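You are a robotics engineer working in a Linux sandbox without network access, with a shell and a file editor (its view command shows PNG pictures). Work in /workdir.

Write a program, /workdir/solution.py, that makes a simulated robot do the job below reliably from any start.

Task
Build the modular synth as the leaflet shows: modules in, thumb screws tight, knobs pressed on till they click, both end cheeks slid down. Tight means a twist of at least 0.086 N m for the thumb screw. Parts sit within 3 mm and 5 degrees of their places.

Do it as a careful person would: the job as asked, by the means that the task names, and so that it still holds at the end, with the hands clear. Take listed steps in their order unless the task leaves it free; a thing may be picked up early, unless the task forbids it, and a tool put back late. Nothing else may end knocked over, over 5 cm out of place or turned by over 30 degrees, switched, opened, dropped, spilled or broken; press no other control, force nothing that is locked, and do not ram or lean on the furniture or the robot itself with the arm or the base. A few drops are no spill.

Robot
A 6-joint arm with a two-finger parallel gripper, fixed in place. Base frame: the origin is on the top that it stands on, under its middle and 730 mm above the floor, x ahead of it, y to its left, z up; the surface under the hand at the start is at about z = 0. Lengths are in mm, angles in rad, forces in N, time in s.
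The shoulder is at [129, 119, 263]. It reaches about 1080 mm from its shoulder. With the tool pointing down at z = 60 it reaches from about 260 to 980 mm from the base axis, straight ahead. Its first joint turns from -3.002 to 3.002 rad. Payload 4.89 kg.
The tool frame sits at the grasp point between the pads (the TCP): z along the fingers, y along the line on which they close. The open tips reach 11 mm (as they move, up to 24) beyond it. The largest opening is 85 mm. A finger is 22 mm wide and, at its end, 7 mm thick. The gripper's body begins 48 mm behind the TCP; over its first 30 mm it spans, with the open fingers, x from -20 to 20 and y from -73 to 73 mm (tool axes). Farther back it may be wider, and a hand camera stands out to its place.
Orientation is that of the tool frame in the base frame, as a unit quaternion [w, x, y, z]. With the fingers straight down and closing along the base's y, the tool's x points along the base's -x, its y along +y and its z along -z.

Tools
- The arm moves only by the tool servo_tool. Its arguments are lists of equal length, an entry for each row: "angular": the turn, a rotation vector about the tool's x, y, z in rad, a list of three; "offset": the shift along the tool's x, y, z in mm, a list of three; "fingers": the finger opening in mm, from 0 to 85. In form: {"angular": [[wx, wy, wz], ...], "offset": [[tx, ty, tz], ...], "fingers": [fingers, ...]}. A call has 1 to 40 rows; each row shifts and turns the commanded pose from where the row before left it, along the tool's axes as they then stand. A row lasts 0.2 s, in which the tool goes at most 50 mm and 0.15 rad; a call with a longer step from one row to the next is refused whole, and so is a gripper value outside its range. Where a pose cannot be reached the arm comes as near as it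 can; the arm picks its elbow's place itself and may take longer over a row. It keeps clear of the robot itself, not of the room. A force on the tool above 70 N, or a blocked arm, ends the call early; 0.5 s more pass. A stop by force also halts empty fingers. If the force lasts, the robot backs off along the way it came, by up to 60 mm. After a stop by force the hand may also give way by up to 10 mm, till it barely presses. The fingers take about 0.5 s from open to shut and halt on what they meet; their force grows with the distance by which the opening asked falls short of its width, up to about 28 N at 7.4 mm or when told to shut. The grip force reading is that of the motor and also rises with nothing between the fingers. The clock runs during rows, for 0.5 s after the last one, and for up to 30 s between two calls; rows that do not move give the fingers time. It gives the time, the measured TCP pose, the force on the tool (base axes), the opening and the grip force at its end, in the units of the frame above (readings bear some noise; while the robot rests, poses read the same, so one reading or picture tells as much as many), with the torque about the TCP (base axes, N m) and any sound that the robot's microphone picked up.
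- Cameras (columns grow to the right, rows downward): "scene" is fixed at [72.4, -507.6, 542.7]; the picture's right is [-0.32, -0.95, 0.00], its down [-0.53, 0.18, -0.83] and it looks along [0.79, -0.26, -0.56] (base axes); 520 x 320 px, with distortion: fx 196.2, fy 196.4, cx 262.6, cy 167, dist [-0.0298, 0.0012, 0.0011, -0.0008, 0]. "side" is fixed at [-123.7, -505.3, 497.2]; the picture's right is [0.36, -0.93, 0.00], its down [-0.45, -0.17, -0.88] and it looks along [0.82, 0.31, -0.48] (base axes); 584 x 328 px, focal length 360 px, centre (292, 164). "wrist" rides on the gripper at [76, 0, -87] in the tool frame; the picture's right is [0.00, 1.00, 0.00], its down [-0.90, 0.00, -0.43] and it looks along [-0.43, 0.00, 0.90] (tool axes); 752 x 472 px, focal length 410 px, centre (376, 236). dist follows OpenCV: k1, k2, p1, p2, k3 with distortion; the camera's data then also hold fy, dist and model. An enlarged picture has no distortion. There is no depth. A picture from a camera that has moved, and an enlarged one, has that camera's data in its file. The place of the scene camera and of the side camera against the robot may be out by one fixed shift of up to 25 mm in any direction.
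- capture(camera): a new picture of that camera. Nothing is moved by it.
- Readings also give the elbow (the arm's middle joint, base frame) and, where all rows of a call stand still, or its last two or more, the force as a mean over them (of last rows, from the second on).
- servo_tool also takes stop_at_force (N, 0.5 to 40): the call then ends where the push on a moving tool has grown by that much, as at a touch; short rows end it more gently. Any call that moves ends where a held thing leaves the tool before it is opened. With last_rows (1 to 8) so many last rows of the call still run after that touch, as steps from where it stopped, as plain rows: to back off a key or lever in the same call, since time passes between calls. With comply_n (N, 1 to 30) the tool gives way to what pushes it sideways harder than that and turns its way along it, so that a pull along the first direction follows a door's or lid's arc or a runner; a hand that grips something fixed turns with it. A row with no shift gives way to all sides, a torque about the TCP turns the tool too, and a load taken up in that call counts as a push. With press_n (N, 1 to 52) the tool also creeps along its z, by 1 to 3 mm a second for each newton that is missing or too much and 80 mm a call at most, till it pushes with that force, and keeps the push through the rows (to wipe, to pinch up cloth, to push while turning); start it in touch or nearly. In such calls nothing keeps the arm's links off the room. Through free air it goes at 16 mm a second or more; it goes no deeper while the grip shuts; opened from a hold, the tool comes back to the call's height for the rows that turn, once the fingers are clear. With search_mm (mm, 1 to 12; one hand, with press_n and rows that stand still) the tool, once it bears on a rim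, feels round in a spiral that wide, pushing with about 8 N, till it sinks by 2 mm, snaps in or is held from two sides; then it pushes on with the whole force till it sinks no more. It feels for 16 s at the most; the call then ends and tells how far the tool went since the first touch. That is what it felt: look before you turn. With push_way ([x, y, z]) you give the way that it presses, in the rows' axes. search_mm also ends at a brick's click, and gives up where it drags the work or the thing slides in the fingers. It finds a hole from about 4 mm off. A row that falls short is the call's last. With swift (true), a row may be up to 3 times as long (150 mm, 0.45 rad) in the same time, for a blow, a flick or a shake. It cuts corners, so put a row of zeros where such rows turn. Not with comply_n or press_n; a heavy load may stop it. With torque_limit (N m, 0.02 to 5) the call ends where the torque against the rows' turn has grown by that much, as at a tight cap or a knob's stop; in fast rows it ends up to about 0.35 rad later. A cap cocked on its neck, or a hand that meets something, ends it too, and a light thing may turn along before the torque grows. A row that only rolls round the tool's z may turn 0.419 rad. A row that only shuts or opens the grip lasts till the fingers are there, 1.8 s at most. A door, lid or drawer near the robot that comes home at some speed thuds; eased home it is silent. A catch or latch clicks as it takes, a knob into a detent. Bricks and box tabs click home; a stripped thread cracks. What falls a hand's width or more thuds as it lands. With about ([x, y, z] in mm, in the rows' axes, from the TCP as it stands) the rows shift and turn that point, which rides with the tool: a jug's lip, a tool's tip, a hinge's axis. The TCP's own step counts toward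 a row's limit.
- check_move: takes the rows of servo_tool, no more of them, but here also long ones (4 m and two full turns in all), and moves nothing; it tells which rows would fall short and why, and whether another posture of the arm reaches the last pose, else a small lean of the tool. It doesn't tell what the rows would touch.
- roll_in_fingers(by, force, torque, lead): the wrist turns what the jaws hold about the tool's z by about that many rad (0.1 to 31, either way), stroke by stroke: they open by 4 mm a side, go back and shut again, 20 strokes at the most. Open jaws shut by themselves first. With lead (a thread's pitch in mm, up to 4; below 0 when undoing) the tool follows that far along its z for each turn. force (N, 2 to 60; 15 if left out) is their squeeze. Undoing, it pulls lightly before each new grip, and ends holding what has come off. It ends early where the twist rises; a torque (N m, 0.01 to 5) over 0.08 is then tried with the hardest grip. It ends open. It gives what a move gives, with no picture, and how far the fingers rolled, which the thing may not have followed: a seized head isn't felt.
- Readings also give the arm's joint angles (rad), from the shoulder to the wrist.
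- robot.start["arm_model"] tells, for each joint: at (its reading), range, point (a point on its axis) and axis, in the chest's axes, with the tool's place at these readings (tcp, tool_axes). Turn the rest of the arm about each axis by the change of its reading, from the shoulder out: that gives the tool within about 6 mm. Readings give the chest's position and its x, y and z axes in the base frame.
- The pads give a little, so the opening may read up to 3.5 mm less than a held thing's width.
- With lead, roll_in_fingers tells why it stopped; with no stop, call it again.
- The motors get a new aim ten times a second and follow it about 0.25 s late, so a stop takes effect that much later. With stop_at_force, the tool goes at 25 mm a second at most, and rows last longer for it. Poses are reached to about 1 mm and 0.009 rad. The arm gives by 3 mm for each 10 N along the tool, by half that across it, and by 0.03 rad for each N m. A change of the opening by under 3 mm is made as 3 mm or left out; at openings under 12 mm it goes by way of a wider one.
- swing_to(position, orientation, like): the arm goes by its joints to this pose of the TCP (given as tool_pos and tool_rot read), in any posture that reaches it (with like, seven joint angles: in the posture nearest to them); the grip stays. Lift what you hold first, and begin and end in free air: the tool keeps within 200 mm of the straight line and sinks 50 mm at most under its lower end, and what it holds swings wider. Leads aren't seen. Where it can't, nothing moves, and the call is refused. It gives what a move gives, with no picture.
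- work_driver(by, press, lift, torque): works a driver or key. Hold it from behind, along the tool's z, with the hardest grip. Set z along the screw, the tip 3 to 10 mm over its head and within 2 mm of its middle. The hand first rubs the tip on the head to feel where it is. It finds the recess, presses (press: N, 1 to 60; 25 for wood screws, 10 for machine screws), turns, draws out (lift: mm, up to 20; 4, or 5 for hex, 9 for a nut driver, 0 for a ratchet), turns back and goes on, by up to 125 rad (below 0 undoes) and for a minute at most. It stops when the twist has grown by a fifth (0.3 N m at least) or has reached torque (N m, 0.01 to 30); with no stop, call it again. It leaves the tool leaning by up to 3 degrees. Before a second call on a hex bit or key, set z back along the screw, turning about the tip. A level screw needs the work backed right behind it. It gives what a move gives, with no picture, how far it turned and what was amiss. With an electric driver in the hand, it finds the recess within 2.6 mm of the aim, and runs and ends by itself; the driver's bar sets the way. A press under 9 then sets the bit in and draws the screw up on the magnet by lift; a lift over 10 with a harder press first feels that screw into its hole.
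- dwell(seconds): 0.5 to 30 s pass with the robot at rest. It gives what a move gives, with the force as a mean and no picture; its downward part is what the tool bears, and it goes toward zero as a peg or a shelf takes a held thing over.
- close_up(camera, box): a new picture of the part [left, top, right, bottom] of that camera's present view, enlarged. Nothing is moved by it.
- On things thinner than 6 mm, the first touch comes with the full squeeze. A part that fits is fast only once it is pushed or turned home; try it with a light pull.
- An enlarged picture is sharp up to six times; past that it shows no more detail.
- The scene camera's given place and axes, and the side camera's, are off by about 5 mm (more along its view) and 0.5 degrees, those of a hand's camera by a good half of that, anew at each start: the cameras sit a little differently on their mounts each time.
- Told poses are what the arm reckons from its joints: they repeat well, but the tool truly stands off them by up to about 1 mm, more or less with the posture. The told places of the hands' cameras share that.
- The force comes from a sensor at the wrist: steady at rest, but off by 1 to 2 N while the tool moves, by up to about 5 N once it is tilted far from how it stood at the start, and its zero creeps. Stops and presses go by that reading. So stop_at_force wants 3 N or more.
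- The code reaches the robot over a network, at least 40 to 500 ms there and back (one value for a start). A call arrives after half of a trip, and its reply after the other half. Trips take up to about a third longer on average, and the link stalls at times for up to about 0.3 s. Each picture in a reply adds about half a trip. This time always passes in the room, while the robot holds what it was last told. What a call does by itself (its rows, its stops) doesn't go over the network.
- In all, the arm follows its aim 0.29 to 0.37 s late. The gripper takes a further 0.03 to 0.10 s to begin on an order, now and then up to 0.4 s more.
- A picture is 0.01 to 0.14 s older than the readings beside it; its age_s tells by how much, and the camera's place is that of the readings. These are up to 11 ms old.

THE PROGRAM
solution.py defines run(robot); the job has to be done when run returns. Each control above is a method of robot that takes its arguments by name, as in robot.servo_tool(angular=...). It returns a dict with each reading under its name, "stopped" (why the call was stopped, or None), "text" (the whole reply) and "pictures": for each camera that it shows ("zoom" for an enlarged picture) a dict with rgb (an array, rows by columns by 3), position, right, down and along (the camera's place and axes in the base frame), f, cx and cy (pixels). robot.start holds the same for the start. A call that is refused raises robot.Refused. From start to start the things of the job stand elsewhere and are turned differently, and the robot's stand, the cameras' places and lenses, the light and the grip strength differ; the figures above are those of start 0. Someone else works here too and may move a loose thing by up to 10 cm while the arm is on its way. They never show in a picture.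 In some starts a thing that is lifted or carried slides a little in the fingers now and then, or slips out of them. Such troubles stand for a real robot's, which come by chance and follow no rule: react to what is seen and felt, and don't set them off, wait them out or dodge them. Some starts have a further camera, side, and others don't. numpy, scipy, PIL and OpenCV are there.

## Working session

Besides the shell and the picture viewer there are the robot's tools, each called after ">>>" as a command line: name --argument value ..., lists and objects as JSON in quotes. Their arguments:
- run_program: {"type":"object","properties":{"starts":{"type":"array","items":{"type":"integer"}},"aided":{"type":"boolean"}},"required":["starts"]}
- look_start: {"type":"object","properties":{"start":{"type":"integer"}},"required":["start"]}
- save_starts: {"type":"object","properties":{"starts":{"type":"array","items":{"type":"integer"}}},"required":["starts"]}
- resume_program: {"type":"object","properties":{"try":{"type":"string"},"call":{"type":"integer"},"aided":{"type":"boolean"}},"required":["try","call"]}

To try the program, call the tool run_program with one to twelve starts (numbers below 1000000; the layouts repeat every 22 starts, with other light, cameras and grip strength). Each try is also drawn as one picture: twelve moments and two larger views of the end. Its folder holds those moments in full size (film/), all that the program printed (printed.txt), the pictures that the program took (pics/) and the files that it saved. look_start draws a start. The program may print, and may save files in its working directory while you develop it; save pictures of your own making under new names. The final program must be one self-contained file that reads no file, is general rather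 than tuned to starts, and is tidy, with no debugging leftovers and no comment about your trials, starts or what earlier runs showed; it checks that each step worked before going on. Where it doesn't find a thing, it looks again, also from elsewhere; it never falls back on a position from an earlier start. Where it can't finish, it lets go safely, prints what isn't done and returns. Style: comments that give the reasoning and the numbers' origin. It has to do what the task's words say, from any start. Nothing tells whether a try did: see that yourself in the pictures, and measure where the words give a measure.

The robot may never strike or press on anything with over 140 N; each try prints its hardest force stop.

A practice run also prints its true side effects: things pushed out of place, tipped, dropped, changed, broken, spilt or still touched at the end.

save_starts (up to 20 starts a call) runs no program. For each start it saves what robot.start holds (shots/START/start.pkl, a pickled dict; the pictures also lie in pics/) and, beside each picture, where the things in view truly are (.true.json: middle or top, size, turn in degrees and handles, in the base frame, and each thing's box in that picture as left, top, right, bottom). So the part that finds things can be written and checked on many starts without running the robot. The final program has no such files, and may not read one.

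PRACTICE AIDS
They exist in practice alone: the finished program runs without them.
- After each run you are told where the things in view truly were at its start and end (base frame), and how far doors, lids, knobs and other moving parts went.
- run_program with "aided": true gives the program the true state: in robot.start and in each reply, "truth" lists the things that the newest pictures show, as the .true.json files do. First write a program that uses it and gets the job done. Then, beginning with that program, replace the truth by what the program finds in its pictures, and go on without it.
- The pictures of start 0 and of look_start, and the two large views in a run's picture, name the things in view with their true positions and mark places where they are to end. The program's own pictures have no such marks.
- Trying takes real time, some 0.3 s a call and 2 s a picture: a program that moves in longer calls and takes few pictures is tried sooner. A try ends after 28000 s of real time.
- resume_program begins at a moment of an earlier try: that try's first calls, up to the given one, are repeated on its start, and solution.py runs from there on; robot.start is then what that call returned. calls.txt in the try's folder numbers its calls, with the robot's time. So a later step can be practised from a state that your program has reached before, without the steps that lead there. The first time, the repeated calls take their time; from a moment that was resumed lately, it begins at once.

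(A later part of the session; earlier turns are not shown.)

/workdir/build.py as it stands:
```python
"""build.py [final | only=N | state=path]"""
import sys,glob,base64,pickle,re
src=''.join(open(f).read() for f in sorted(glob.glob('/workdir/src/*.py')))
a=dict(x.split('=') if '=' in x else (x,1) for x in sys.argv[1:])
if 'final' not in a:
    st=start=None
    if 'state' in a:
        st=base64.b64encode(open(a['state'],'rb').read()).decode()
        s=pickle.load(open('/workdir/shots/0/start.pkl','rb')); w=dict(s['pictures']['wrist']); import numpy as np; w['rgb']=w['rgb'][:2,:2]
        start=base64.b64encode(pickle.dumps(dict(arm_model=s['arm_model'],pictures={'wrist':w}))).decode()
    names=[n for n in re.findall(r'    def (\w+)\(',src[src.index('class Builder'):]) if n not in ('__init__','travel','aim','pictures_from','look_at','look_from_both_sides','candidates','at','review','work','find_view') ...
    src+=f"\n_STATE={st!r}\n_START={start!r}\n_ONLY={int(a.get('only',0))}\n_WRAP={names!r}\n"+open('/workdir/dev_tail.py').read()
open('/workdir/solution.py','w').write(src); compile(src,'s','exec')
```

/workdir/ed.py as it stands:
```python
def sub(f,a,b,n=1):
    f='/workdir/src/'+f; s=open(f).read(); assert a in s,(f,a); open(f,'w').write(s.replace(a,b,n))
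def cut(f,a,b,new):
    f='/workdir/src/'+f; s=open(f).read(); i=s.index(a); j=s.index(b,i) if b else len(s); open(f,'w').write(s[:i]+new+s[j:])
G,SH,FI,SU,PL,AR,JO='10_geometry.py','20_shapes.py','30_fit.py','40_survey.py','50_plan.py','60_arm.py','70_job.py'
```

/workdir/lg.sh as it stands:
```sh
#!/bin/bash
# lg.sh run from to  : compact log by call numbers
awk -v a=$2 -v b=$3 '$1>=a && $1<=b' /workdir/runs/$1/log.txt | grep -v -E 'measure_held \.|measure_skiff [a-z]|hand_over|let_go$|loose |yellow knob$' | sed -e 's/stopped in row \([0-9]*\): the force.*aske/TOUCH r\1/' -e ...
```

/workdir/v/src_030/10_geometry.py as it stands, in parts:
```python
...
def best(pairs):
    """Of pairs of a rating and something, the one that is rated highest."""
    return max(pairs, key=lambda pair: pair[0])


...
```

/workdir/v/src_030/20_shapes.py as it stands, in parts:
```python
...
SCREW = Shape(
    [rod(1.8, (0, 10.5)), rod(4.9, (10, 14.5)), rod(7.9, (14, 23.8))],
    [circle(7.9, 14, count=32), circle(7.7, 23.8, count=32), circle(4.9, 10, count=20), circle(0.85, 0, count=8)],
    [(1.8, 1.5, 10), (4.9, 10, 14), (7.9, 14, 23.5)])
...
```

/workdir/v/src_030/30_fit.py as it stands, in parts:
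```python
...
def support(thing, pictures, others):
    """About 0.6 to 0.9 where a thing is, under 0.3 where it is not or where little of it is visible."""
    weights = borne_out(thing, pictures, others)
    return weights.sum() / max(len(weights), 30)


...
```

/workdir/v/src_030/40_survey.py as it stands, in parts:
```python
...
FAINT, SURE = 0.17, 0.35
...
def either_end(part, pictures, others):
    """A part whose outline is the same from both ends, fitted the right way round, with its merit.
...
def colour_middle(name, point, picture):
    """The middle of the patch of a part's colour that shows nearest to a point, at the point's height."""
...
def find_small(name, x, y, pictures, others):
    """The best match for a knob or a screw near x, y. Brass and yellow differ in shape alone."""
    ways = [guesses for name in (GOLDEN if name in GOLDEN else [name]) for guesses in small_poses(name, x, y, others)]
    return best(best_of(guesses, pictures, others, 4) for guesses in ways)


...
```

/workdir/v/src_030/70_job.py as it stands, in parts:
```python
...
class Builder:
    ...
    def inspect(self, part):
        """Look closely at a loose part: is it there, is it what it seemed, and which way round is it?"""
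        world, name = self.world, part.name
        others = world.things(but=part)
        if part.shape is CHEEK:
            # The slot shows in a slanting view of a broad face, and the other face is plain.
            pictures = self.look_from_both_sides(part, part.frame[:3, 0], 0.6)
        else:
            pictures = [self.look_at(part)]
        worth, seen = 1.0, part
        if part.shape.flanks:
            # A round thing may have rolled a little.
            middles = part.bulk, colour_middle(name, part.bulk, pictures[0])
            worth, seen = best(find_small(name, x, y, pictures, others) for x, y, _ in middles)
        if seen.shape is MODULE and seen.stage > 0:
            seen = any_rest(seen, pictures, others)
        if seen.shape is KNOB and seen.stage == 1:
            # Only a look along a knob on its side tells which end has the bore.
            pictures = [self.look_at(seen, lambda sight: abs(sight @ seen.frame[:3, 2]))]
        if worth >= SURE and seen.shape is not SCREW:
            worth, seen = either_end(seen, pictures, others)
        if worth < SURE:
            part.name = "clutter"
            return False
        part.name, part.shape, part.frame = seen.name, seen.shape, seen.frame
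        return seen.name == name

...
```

```bash
cd /workdir && for r in runs/02[2-9]_start* runs/030_start*; do grep -B3 'left the fingers' $r/log.txt | grep -B1 '!!!' | grep -v '^--' | paste - - | sed "s|^|${r:5} |" | sed -E 's/ +/ /g; s/F\[[^]]*\]//' | cut -c1-190; done
```

```text
022_start13 74 p29 174 ~servo n9 f -> [315.3, -391.5, 139.6] w0.0  stopped in row 9: the held thing left the tool; the commanded pose is 	 74 p29 174 !!! Lost the envelope left the fingers
022_start13 177 p66 412 ~servo n22 f -> [529.0, -133.2, 101.0] w0.0  stopped in row 12: the held thing left the tool; the commanded pose is	 177 p66 412 !!! Lost the screw left the fingers
022_start13 245 p88 728 ~servo n22 f -> [542.9, -129.2, 102.6] w0.0  stopped in row 14: the held thing left the tool; the commanded pose is	 245 p88 728 !!! Lost the screw left the fingers
022_start15 57 p23 141 ~servo n9 f -> [731.1, -174.2, 157.8] w0.0  stopped in row 7: the held thing left the tool; the commanded pose is heard: thud	 57 p23 141 !!! Lost the filter left the 
022_start16 75 p29 137 ~servo n11 f -> [413.2, -265.0, 155.2] w0.0  stopped in row 5: the held thing left the tool; the commanded pose is heard: thud	 75 p29 137 !!! Lost the envelope left t
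022_start16 104 p41 190 ~servo n9 f -> [452.0, -251.5, 161.2] w0.0  stopped in row 5: the held thing left the tool; the commanded pose is heard: thud	 104 p41 190 !!! Lost the envelope left 
022_start16 178 p66 346 ~servo n22 f -> [485.4, -85.0, 109.0] w0.0  stopped in row 5: the held thing left the tool; the commanded pose is heard: thud	 178 p66 346 !!! Lost the screw left the
022_start16 207 p78 406 ~servo n16 f -> [449.6, -328.6, 121.2] w0.0  stopped in row 5: the held thing left the tool; the commanded pose is 	 207 p78 406 !!! Lost the screw left the fingers
022_start18 92 p35 241 ~servo n9 f -> [870.3, -290.3, 139.0] w0.0  stopped in row 9: the held thing left the tool; the commanded pose is 	 92 p35 241 !!! Lost the amplifier left the fingers
022_start20 385 p126 1323 ~servo n9 f -> [710.8, -343.5, 90.3] w0.0  stopped in row 7: the held thing left the tool; the commanded pose is 	 385 p126 1323 !!! Lost the yellow knob left the f
023_start11 251 p72 1018 ~servo n40 f -> [607.3, -31.8, 114.8] w0.0  stopped in row 12: the held thing left the tool; the commanded pose is	 251 p72 1018 !!! Lost the screw left the fingers
023_start6 213 p68 679 ~servo n40 f -> [629.7, -79.1, 114.9] w0.0  stopped in row 13: the held thing left the tool; the commanded pose is	 213 p68 679 !!! Lost the screw left the fingers
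023_start6 241 p79 750 ~servo n18 f4.0 -> [420.7, -55.0, 46.4] w0.0  stopped in row 6: the held thing left the tool; the commanded pose is 	 241 p79 750 !!! Lost the screw left the fingers
023_start8 347 p102 1265 ~servo n9 f -> [605.2, -59.5, 86.0] w0.0  stopped in row 7: the held thing left the tool; the commanded pose is 	 347 p102 1265 !!! Lost the screw left the fingers
023_start8 506 p150 1762 ~servo n12 f -> [858.2, -330.3, 127.1] w0.0  stopped in row 4: the held thing left the tool; the commanded pose is 	 506 p150 1762 !!! Lost the blue knob left the fi
023_start9 200 p67 597 ~servo n40 f -> [388.3, -0.2, 102.3] w0.0  stopped in row 33: the held thing left the tool; the commanded pose is	 200 p67 597 !!! Lost the screw left the fingers
023_start9 309 p95 1006 ~servo n9 f -> [812.9, 12.7, 96.9] w0.0  stopped in row 8: the held thing left the tool; the commanded pose is 	 309 p95 1006 !!! Lost the screw left the fingers
024_start27 267 p82 1075 ~servo n32 f -> [424.4, 4.9, 72.7] w0.0  stopped in row 31: the held thing left the tool; the commanded pose is	 267 p82 1075 !!! Lost the screw left the fingers
024_start27 534 p164 1804 ~servo n9 f -> [352.0, -393.2, 141.5] w0.0  stopped in row 8: the held thing left the tool; the commanded pose is 	 534 p164 1804 !!! Lost the cheek left the finger
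024_start28 57 p23 145 ~servo n28 f -> [639.3, -48.4, 88.3] w0.0  stopped in row 28: the held thing left the tool; the commanded pose is	 57 p23 145 !!! Lost the filter left the fingers
024_start28 240 p75 933 ~servo n40 f -> [632.9, -140.4, 116.4] w0.0  stopped in row 15: the held thing left the tool; the commanded pose is	 240 p75 933 !!! Lost the screw left the fingers
024_start37 38 p17 88 ~servo n9 f -> [359.4, -149.0, 137.9] w0.0  stopped in row 9: the held thing left the tool; the commanded pose is 	 38 p17 88 !!! Lost the oscillator left the fingers
024_start37 127 p53 341 ~servo n9 f -> [620.3, 39.9, 138.6] w0.0  stopped in row 9: the held thing left the tool; the commanded pose is 	 127 p53 341 !!! Lost the oscillator left the fingers
024_start37 293 p105 1020 ~servo n16 f -> [402.6, 5.1, 58.4] w0.0  stopped in row 16: the held thing left the tool; the commanded pose is	 293 p105 1020 !!! Lost the screw left the fingers
024_start40 196 p66 613 ~servo n40 f -> [620.2, -103.6, 118.2] w0.0  stopped in row 19: the held thing left the tool; the commanded pose is	 196 p66 613 !!! Lost the screw left the fingers
024_start42 437 p130 1508 ~servo n22 f -> [696.6, -90.2, 131.8] w0.0  stopped in row 13: the held thing left the tool; the commanded pose is	 437 p130 1508 !!! Lost the cheek left the finger
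027_start47 149 p50 503 ~servo n40 f -> [414.5, -57.0, 106.7] w0.0  stopped in row 37: the held thing left the tool; the commanded pose is heard: thud	 149 p50 503 !!! Lost the screw left th
027_start47 204 p69 774 ~servo n9 f -> [789.0, -371.6, 110.6] w0.0  stopped in row 9: the held thing left the tool; the commanded pose is 	 204 p69 774 !!! Lost the screw left the fingers
027_start50 290 p86 1202 ~servo n40 f -> [523.1, -296.0, 123.8] w0.0  stopped in row 35: the held thing left the tool; the commanded pose is	 290 p86 1202 !!! Lost the screw left the fingers
027_start53 74 p29 167 ~servo n9 f -> [241.2, -190.2, 132.5] w0.0  stopped in row 8: the held thing left the tool; the commanded pose is 	 74 p29 167 !!! Lost the envelope left the fingers
027_start53 141 p54 341 ~servo n9 f -> [756.8, -53.6, 117.2] w0.0  stopped in row 7: the held thing left the tool; the commanded pose is 	 141 p54 341 !!! Lost the envelope left the fingers
027_start53 353 p113 1422 ~servo n9 f -> [298.8, -295.4, 106.0] w0.0  stopped in row 8: the held thing left the tool; the commanded pose is 	 353 p113 1422 !!! Lost the red knob left the fin
027_start53 418 p135 1572 ~servo n9 f -> [398.0, 8.7, 115.3] w0.0  stopped in row 9: the held thing left the tool; the commanded pose is heard: thud	 418 p135 1572 !!! Lost the red knob left
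027_start56 373 p110 1519 ~servo n9 f -> [289.5, -479.7, 102.4] w0.0  stopped in row 8: the held thing left the tool; the commanded pose is 	 373 p110 1519 !!! Lost the blue knob left the fi
029_start58 511 p150 1804 ~servo n7 f -> [445.5, -365.2, 158.1] w0.0  stopped in row 5: the held thing left the tool; the commanded pose is heard: thud	 511 p150 1804 !!! Lost the cheek left
029_start61 281 p82 929 ~servo n28 f -> [348.6, -192.9, 122.4] w0.0  stopped in row 24: the held thing left the tool; the commanded pose is heard: thud	 281 p82 929 !!! Lost the screw left t
029_start61 561 p160 1672 ~servo n28 f -> [352.6, -201.3, 141.5] w0.0  stopped in row 21: the held thing left the tool; the commanded pose is heard: thud	 561 p160 1672 !!! Lost the screw le
029_start61 711 p206 2131 ~servo n14 f -> [324.6, -466.6, 124.5] w0.0  stopped in row 5: the held thing left the tool; the commanded pose is 	 711 p206 2131 !!! Lost the blue knob left the f
029_start63 205 p69 818 ~servo n18 f -> [538.2, -164.8, 100.9] w0.0  stopped in row 11: the held thing left the tool; the commanded pose is	 205 p69 818 !!! Lost the screw left the fingers
029_start64 409 p122 1470 ~servo n9 f -> [275.3, -517.0, 73.6] w0.0  stopped in row 5: the held thing left the tool; the commanded pose is 	 409 p122 1470 !!! Lost the white knob left the fi
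029_start66 57 p23 147 ~servo n13 f -> [854.2, -224.3, 165.2] w0.0  stopped in row 8: the held thing left the tool; the commanded pose is 	 57 p23 147 !!! Lost the filter left the fingers
030_start70 466 p139 1790 ~servo n9 f -> [394.5, -412.8, 148.5] w0.0  stopped in row 9: the held thing left the tool; the commanded pose is heard: thud	 466 p139 1790 !!! Lost the cheek left
030_start74 74 p29 185 ~servo n9 f -> [313.5, -246.3, 117.3] w0.0  stopped in row 7: the held thing left the tool; the commanded pose is 	 74 p29 185 !!! Lost the envelope left the fingers
030_start74 139 p53 350 ~servo n19 f -> [366.1, -172.2, 62.4] w0.0  stopped in row 18: the held thing left the tool; the commanded pose is heard: thud	 139 p53 350 !!! Lost the screw left th
030_start74 578 p188 2045 ~servo n9 f -> [360.9, -405.5, 148.4] w0.0  stopped in row 9: the held thing left the tool; the commanded pose is 	 578 p188 2045 !!! Lost the cheek left the finger
030_start76 147 p49 472 ~servo n40 f -> [630.8, -47.2, 117.4] w0.0  stopped in row 12: the held thing left the tool; the commanded pose is	 147 p49 472 !!! Lost the screw left the fingers
030_start76 176 p61 550 ~servo n34 f -> [709.0, -101.6, 120.0] w0.0  stopped in row 11: the held thing left the tool; the commanded pose is heard: thud	 176 p61 550 !!! Lost the screw left t
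030_start76 213 p74 650 ~servo n9 f -> [497.6, -33.0, 106.7] w0.0  stopped in row 9: the held thing left the tool; the commanded pose is heard: thud	 213 p74 650 !!! Lost the screw left the 
030_start76 618 p193 2001 ~servo n9 f -> [550.6, -349.6, 106.5] w0.0  stopped in row 5: the held thing left the tool; the commanded pose is 	 618 p193 2001 !!! Lost the cheek left the finger
030_start78 149 p50 522 ~servo n35 f -> [691.9, -385.6, 87.3] w0.0  stopped in row 12: the held thing left the tool; the commanded pose is	 149 p50 522 !!! Lost the screw left the fingers
030_start78 256 p80 1120 ~servo n40 f -> [686.4, -201.7, 101.5] w0.0  stopped in row 24: the held thing left the tool; the commanded pose is	 256 p80 1120 !!! Lost the screw left the fingers
```

```bash
cd /workdir && ./lg.sh 024_start28 50 112 260 | grep -v '~servo' | head -60; echo; ./lg.sh 024_start42 435 480 260 | grep -v '~servo' | head -30
```

```text
 51 p22 123 either_end 0.49 <filter [ 933.5 -333.9 23.7] yaw 8.0> stage 0
 51 p22 123 -> True <filter [ 933.5 -333.9 23.7] yaw 8.0> TRUE [933.0, -334.0, 24.0] yaw 8.0 tilt 0
 51 p22 123 bring_nearer <filter [ 933.5 -333.9 23.7] yaw 8.0>
 51 p22 123 take <filter [ 933.5 -333.9 23.7] yaw 8.0> grasp(tilt 35 w12 o28 askew True)
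 53 p23 128 merit 0.59 in take
 56 p23 138 put_down .
 57 p23 145 !!! Lost the filter left the fingers
 57 p23 145 withdraw
 58 p23 149 survey
 78 p33 180 support 0.71 in survey
 78 p33 180 lens [3. 0.2 0.2] skiff <skiff [ 541.4 -284.9 26.2] yaw -179.2> far 992.0 leaflet [ 684.9 -484.3]
 78 p33 180 fetch filter module
 78 p33 180 inspect <filter [639.1 -38.1 23.8] yaw -0.8>
 80 p34 207 either_end 0.65 <filter [639.5 -37.4 23.8] yaw 179.2> stage 0
 80 p34 207 -> True <filter [639.5 -37.4 23.8] yaw 179.2> TRUE [639.0, -37.0, 24.0] yaw 179.0 tilt 0
 80 p34 207 take <filter [639.5 -37.4 23.8] yaw 179.2> grasp(tilt 0 w12 o28 askew False)
 82 p35 212 merit 0.65 in take
 85 p35 222 insert filter module
 87 p36 224 fit_held 0.84 moved 1.4 0.2deg
 87 p36 224 held [-0.6 0.9 55.8] [0.001, 0.0, -1.0] <filter [ 567.3 -284.4 122.1] yaw -179.8> TRUE [567.0, -284.0, 123.0] yaw -180.0 tilt 0
 87 p36 224 refit filter module .
 87 p36 224 support 0.84 in refit
 87 p36 224 skiff <skiff [ 540.4 -284.9 26.2] yaw -179.2> seat <filter [ 566. -284.5 50. ] yaw -179.2>
 87 p36 224 lower filter module (0, 0)
 89 p37 228 fit_held 0.87 moved 0.4 0.2deg
 89 p37 228 held [-0.8 0.6 55.7] [-0.002, 0.0, -1.0] <filter [ 565.6 -284.5 87.9] yaw -179.3> TRUE [565.0, -284.0, 88.0] yaw -179.0 tilt 0
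 89 p37 228 refit filter module .
 89 p37 228 support 0.84 in refit
 89 p37 228 skiff <skiff [ 540.2 -285.2 26.2] yaw -179.3> seat <filter [ 565.8 -284.8 50. ] yaw -179.3>
 92 p38 236 fit_held 0.84 moved 0.3 0.1deg
 92 p38 236 held [-0.7 0.8 55.5] [-0.003, 0.0, -1.0] <filter [ 566.2 -284.4 49.5] yaw -179.3> TRUE [566.0, -284.0, 50.0] yaw -179.0 tilt 0
 92 p38 236 -> True height -0.5
 94 p38 241 finish filter module 0
 94 p38 241 measure_seated filter module
 96 p39 244 merit 0.49 in measure_seated
 96 p39 244 -> -0.21 TRUE [566.0, -284.0, 50.0] yaw -179.0 tilt 0
 96 p39 244 build envelope module
 96 p39 244 fetch envelope module
 96 p39 244 inspect <envelope [ 260.3 -276. 23.8] yaw 164.2>
 98 p40 247 either_end 0.69 <envelope [ 261.1 -275.8 23.8] yaw 164.2> stage 0
 98 p40 247 -> True <envelope [ 261.1 -275.8 23.8] yaw 164.2> TRUE [260.0, -276.0, 24.0] yaw 164.0 tilt 0
 98 p40 247 bring_nearer <envelope [ 261.1 -275.8 23.8] yaw 164.2>
 98 p40 247 take <envelope [ 261.1 -275.8 23.8] yaw 164.2> grasp(tilt 35 w12 o28 askew True)
 100 p41 254 merit 0.65 in take
 103 p41 264 put_down .
 107 p41 277 inspect <envelope [660. -80.2 23.7] yaw 173.1>
 109 p42 281 either_end 0.60 <envelope [660.5 -80.2 23.8] yaw 172.7> stage 0
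 109 p42 281 -> True <envelope [660.5 -80.2 23.8] yaw 172.7> TRUE [660.0, -80.0, 24.0] yaw 173.0 tilt 0
 109 p42 281 take <envelope [660.5 -80.2 23.8] yaw 172.7> grasp(tilt 0 w12 o28 askew False)
 111 p43 286 merit 0.66 in take

 436 p130 1505 put_down .
 437 p130 1508 !!! Lost the cheek left the fingers
 437 p130 1508 withdraw
 438 p130 1512 survey
 440 p131 1516 ODD wooden end cheek [754.0, -117.0, 8.0] 126.0 90
 458 p140 1539 support 0.71 in survey
 458 p140 1539 lens [-1.7 -1.3 2.9] skiff <skiff [ 570.8 -231.5 25.4] yaw -179.2> far 992.0 leaflet [ 576.6 -442.7]
 458 p140 1539 fetch left cheek
 458 p140 1539 inspect <cheek [ 754.3 -117.7 8. ] yaw 126.1 z[0.59, -0.81, 0.0]>
 462 p142 1555 either_end 0.59 <cheek [ 754.2 -116.9 8. ] yaw -53.7 z[-0.59, 0.81, -0.0]> stage 2
 462 p142 1555 -> True <cheek [ 754.2 -116.9 8. ] yaw -53.7 z[-0.59, 0.81, -0.0]> TRUE [754.0, -117.0, 8.0] yaw 126.0 tilt 90
 462 p142 1555 bring_nearer <cheek [ 754.2 -116.9 8. ] yaw -53.7 z[-0.59, 0.81, -0.0]>
 462 p142 1555 take <cheek [ 754.2 -116.9 8. ] yaw -53.7 z[-0.59, 0.81, -0.0]> grasp(tilt 35 w55.200000000000045 o71.20000000000005 askew False)
 464 p143 1562 merit 0.33 in take
 467 p143 1572 put_down .
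 471 p143 1586 inspect <cheek [620. -0. 68.8] yaw 180.0 z[-0.0, -1.0, 0.0]>
 473 p144 1590 ODD wooden end cheek [618.0, 0.0, 69.0] 180.0 90
 475 p145 1595 either_end 0.53 <cheek [616.6 0.2 68.8] yaw 178.8 z[-0.02, -1.0, 0.0]> stage 1
 475 p145 1595 -> True <cheek [616.6 0.2 68.8] yaw 178.8 z[-0.02, -1.0, 0.0]> TRUE [618.0, 0.0, 69.0] yaw 180.0 tilt 90
 475 p145 1595 bring_nearer <cheek [616.6 0.2 68.8] yaw 178.8 z[-0.02, -1.0, 0.0]>
 475 p145 1595 take <cheek [616.6 0.2 68.8] yaw 178.8 z[-0.02, -1.0, 0.0]> grasp(tilt 35 w16 o32 askew False)
 477 p146 1604 merit 0.53 in take
 480 p146 1612 put_down .
```

```bash
cd /workdir && cat > /tmp/e.py <<'EOF'
from ed import *
sub(JO,'''        worth, seen = 1.0, part
        if part.shape.flanks:
            # A round thing may have rolled a little.
            middles = part.bulk, colour_middle(name, part.bulk, pictures[0])
            worth, seen = best(find_small(name, x, y, pictures, others) for x, y, _ in middles)
''','''        worth, seen, least = 1.0, part, SURE
        if part.shape.flanks:
            # A round thing may have rolled a little.
            middles = part.bulk, colour_middle(name, part.bulk, pictures[0])
            worth, seen = best(find_small(name, x, y, pictures, others) for x, y, _ in middles)
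            # Its shaded flank may take on the table's colour, so clear edges make up for a faint patch.
            least = FAINT if support(seen, pictures, others) > 0.65 else SURE
''')
sub(JO,'''        if worth >= SURE and seen.shape is not SCREW:
            worth, seen = either_end(seen, pictures, others)
        if worth < SURE:''','''        if worth >= least and seen.shape is not SCREW:
            worth, seen = either_end(seen, pictures, others)
        if worth < least:''')
EOF
./py /tmp/e.py; for r in 69 72 73 76 77 78 79; do grep -B14 'fingers closed to 0' runs/030_start$r/log.txt | grep 'take <\|merit' | cut -c1-150; grep -A40 'fingers closed to 0' runs/030_start$r/log.txt | grep -m1 -- '-> True' | cut -c1-170; done
```

```text
 192 p60     711    take <screw [ 845.4 -195.8    7.9] yaw -147.8 z[-0.85, -0.53, 0.0]> grasp(tilt 54 w16 o32 askew False)
 194 p61     717     merit 0.64 in take
 221 p72     779     -> True <screw [ 900.  -149.2    7.9] yaw -119.7 z[-0.5, -0.87, 0.0]> TRUE [898.0, -150.0, 8.0] yaw 149.0 tilt 91
  33 p16      76    take <oscillator [ 361.1 -251.6   23.8] yaw 168.8> grasp(tilt 0 w12 o28 askew False)
  35 p17      80     merit 0.73 in take
  62 p28     145     -> True <oscillator [ 340.4 -326.2   23.8] yaw 167.8> TRUE [341.0, -326.0, 24.0] yaw 168.0 tilt 0
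 182 p57     788    take <screw [621.5 -54.1   7.9] yaw -148.2 z[-0.85, -0.53, 0.0]> grasp(tilt 45 w16 o32 askew False)
 184 p58     796     merit 0.61 in take
 211 p69     867     -> True <screw [591.5   8.6   7.9] yaw -161.0 z[-0.95, -0.32, 0.0]> TRUE [591.0, 10.0, 8.0] yaw 107.0 tilt 91
 324 p105   1237     take <screw [594.3 -39.1  11.9] yaw 180.0> grasp(tilt 54 w16 o32 askew False)
 326 p106   1245      merit 0.59 in take
 353 p117   1305     -> True <screw [ 575.8 -115.7   11.9] yaw 180.0> TRUE [577.0, -116.0, 12.0] yaw 26.0 tilt 180
  85 p33     187     merit 0.31 in measure_seated
  87 p34     190    take <amplifier [ 828.  -240.8   23.8] yaw 2.2> grasp(tilt 0 w12 o28 askew False)
  89 p35     195     merit 0.63 in take
 116 p46     258     -> True <amplifier [ 909.9 -253.2   23.8] yaw 3.0> TRUE [911.0, -254.0, 24.0] yaw 3.0 tilt 0
 340 p106   1488    take <red knob [ 200.  -399.1    8.5] yaw 0.0> grasp(tilt 24 w19 o35 askew False)
 342 p107   1494     merit 0.84 in take
 369 p118   1557     -> True <red knob [ 160.2 -458.2    8.5] yaw 0.0> TRUE [162.0, -457.0, 9.0] yaw -118.0 tilt 0
 324 p96    1300    take <yellow knob [ 530.6 -139.9    8.5] yaw 0.0> grasp(tilt 0 w19 o35 askew False)
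 326 p97    1304     merit 0.76 in take
 353 p108   1360     -> True <yellow knob [ 508.9 -223.2    8.5] yaw 0.0> TRUE [508.0, -222.0, 9.0] yaw 124.0 tilt 0
```

```bash
cd /workdir && python build.py && rm -rf v/src_031 && cp -r src v/src_031
```

```text
(no output)
```

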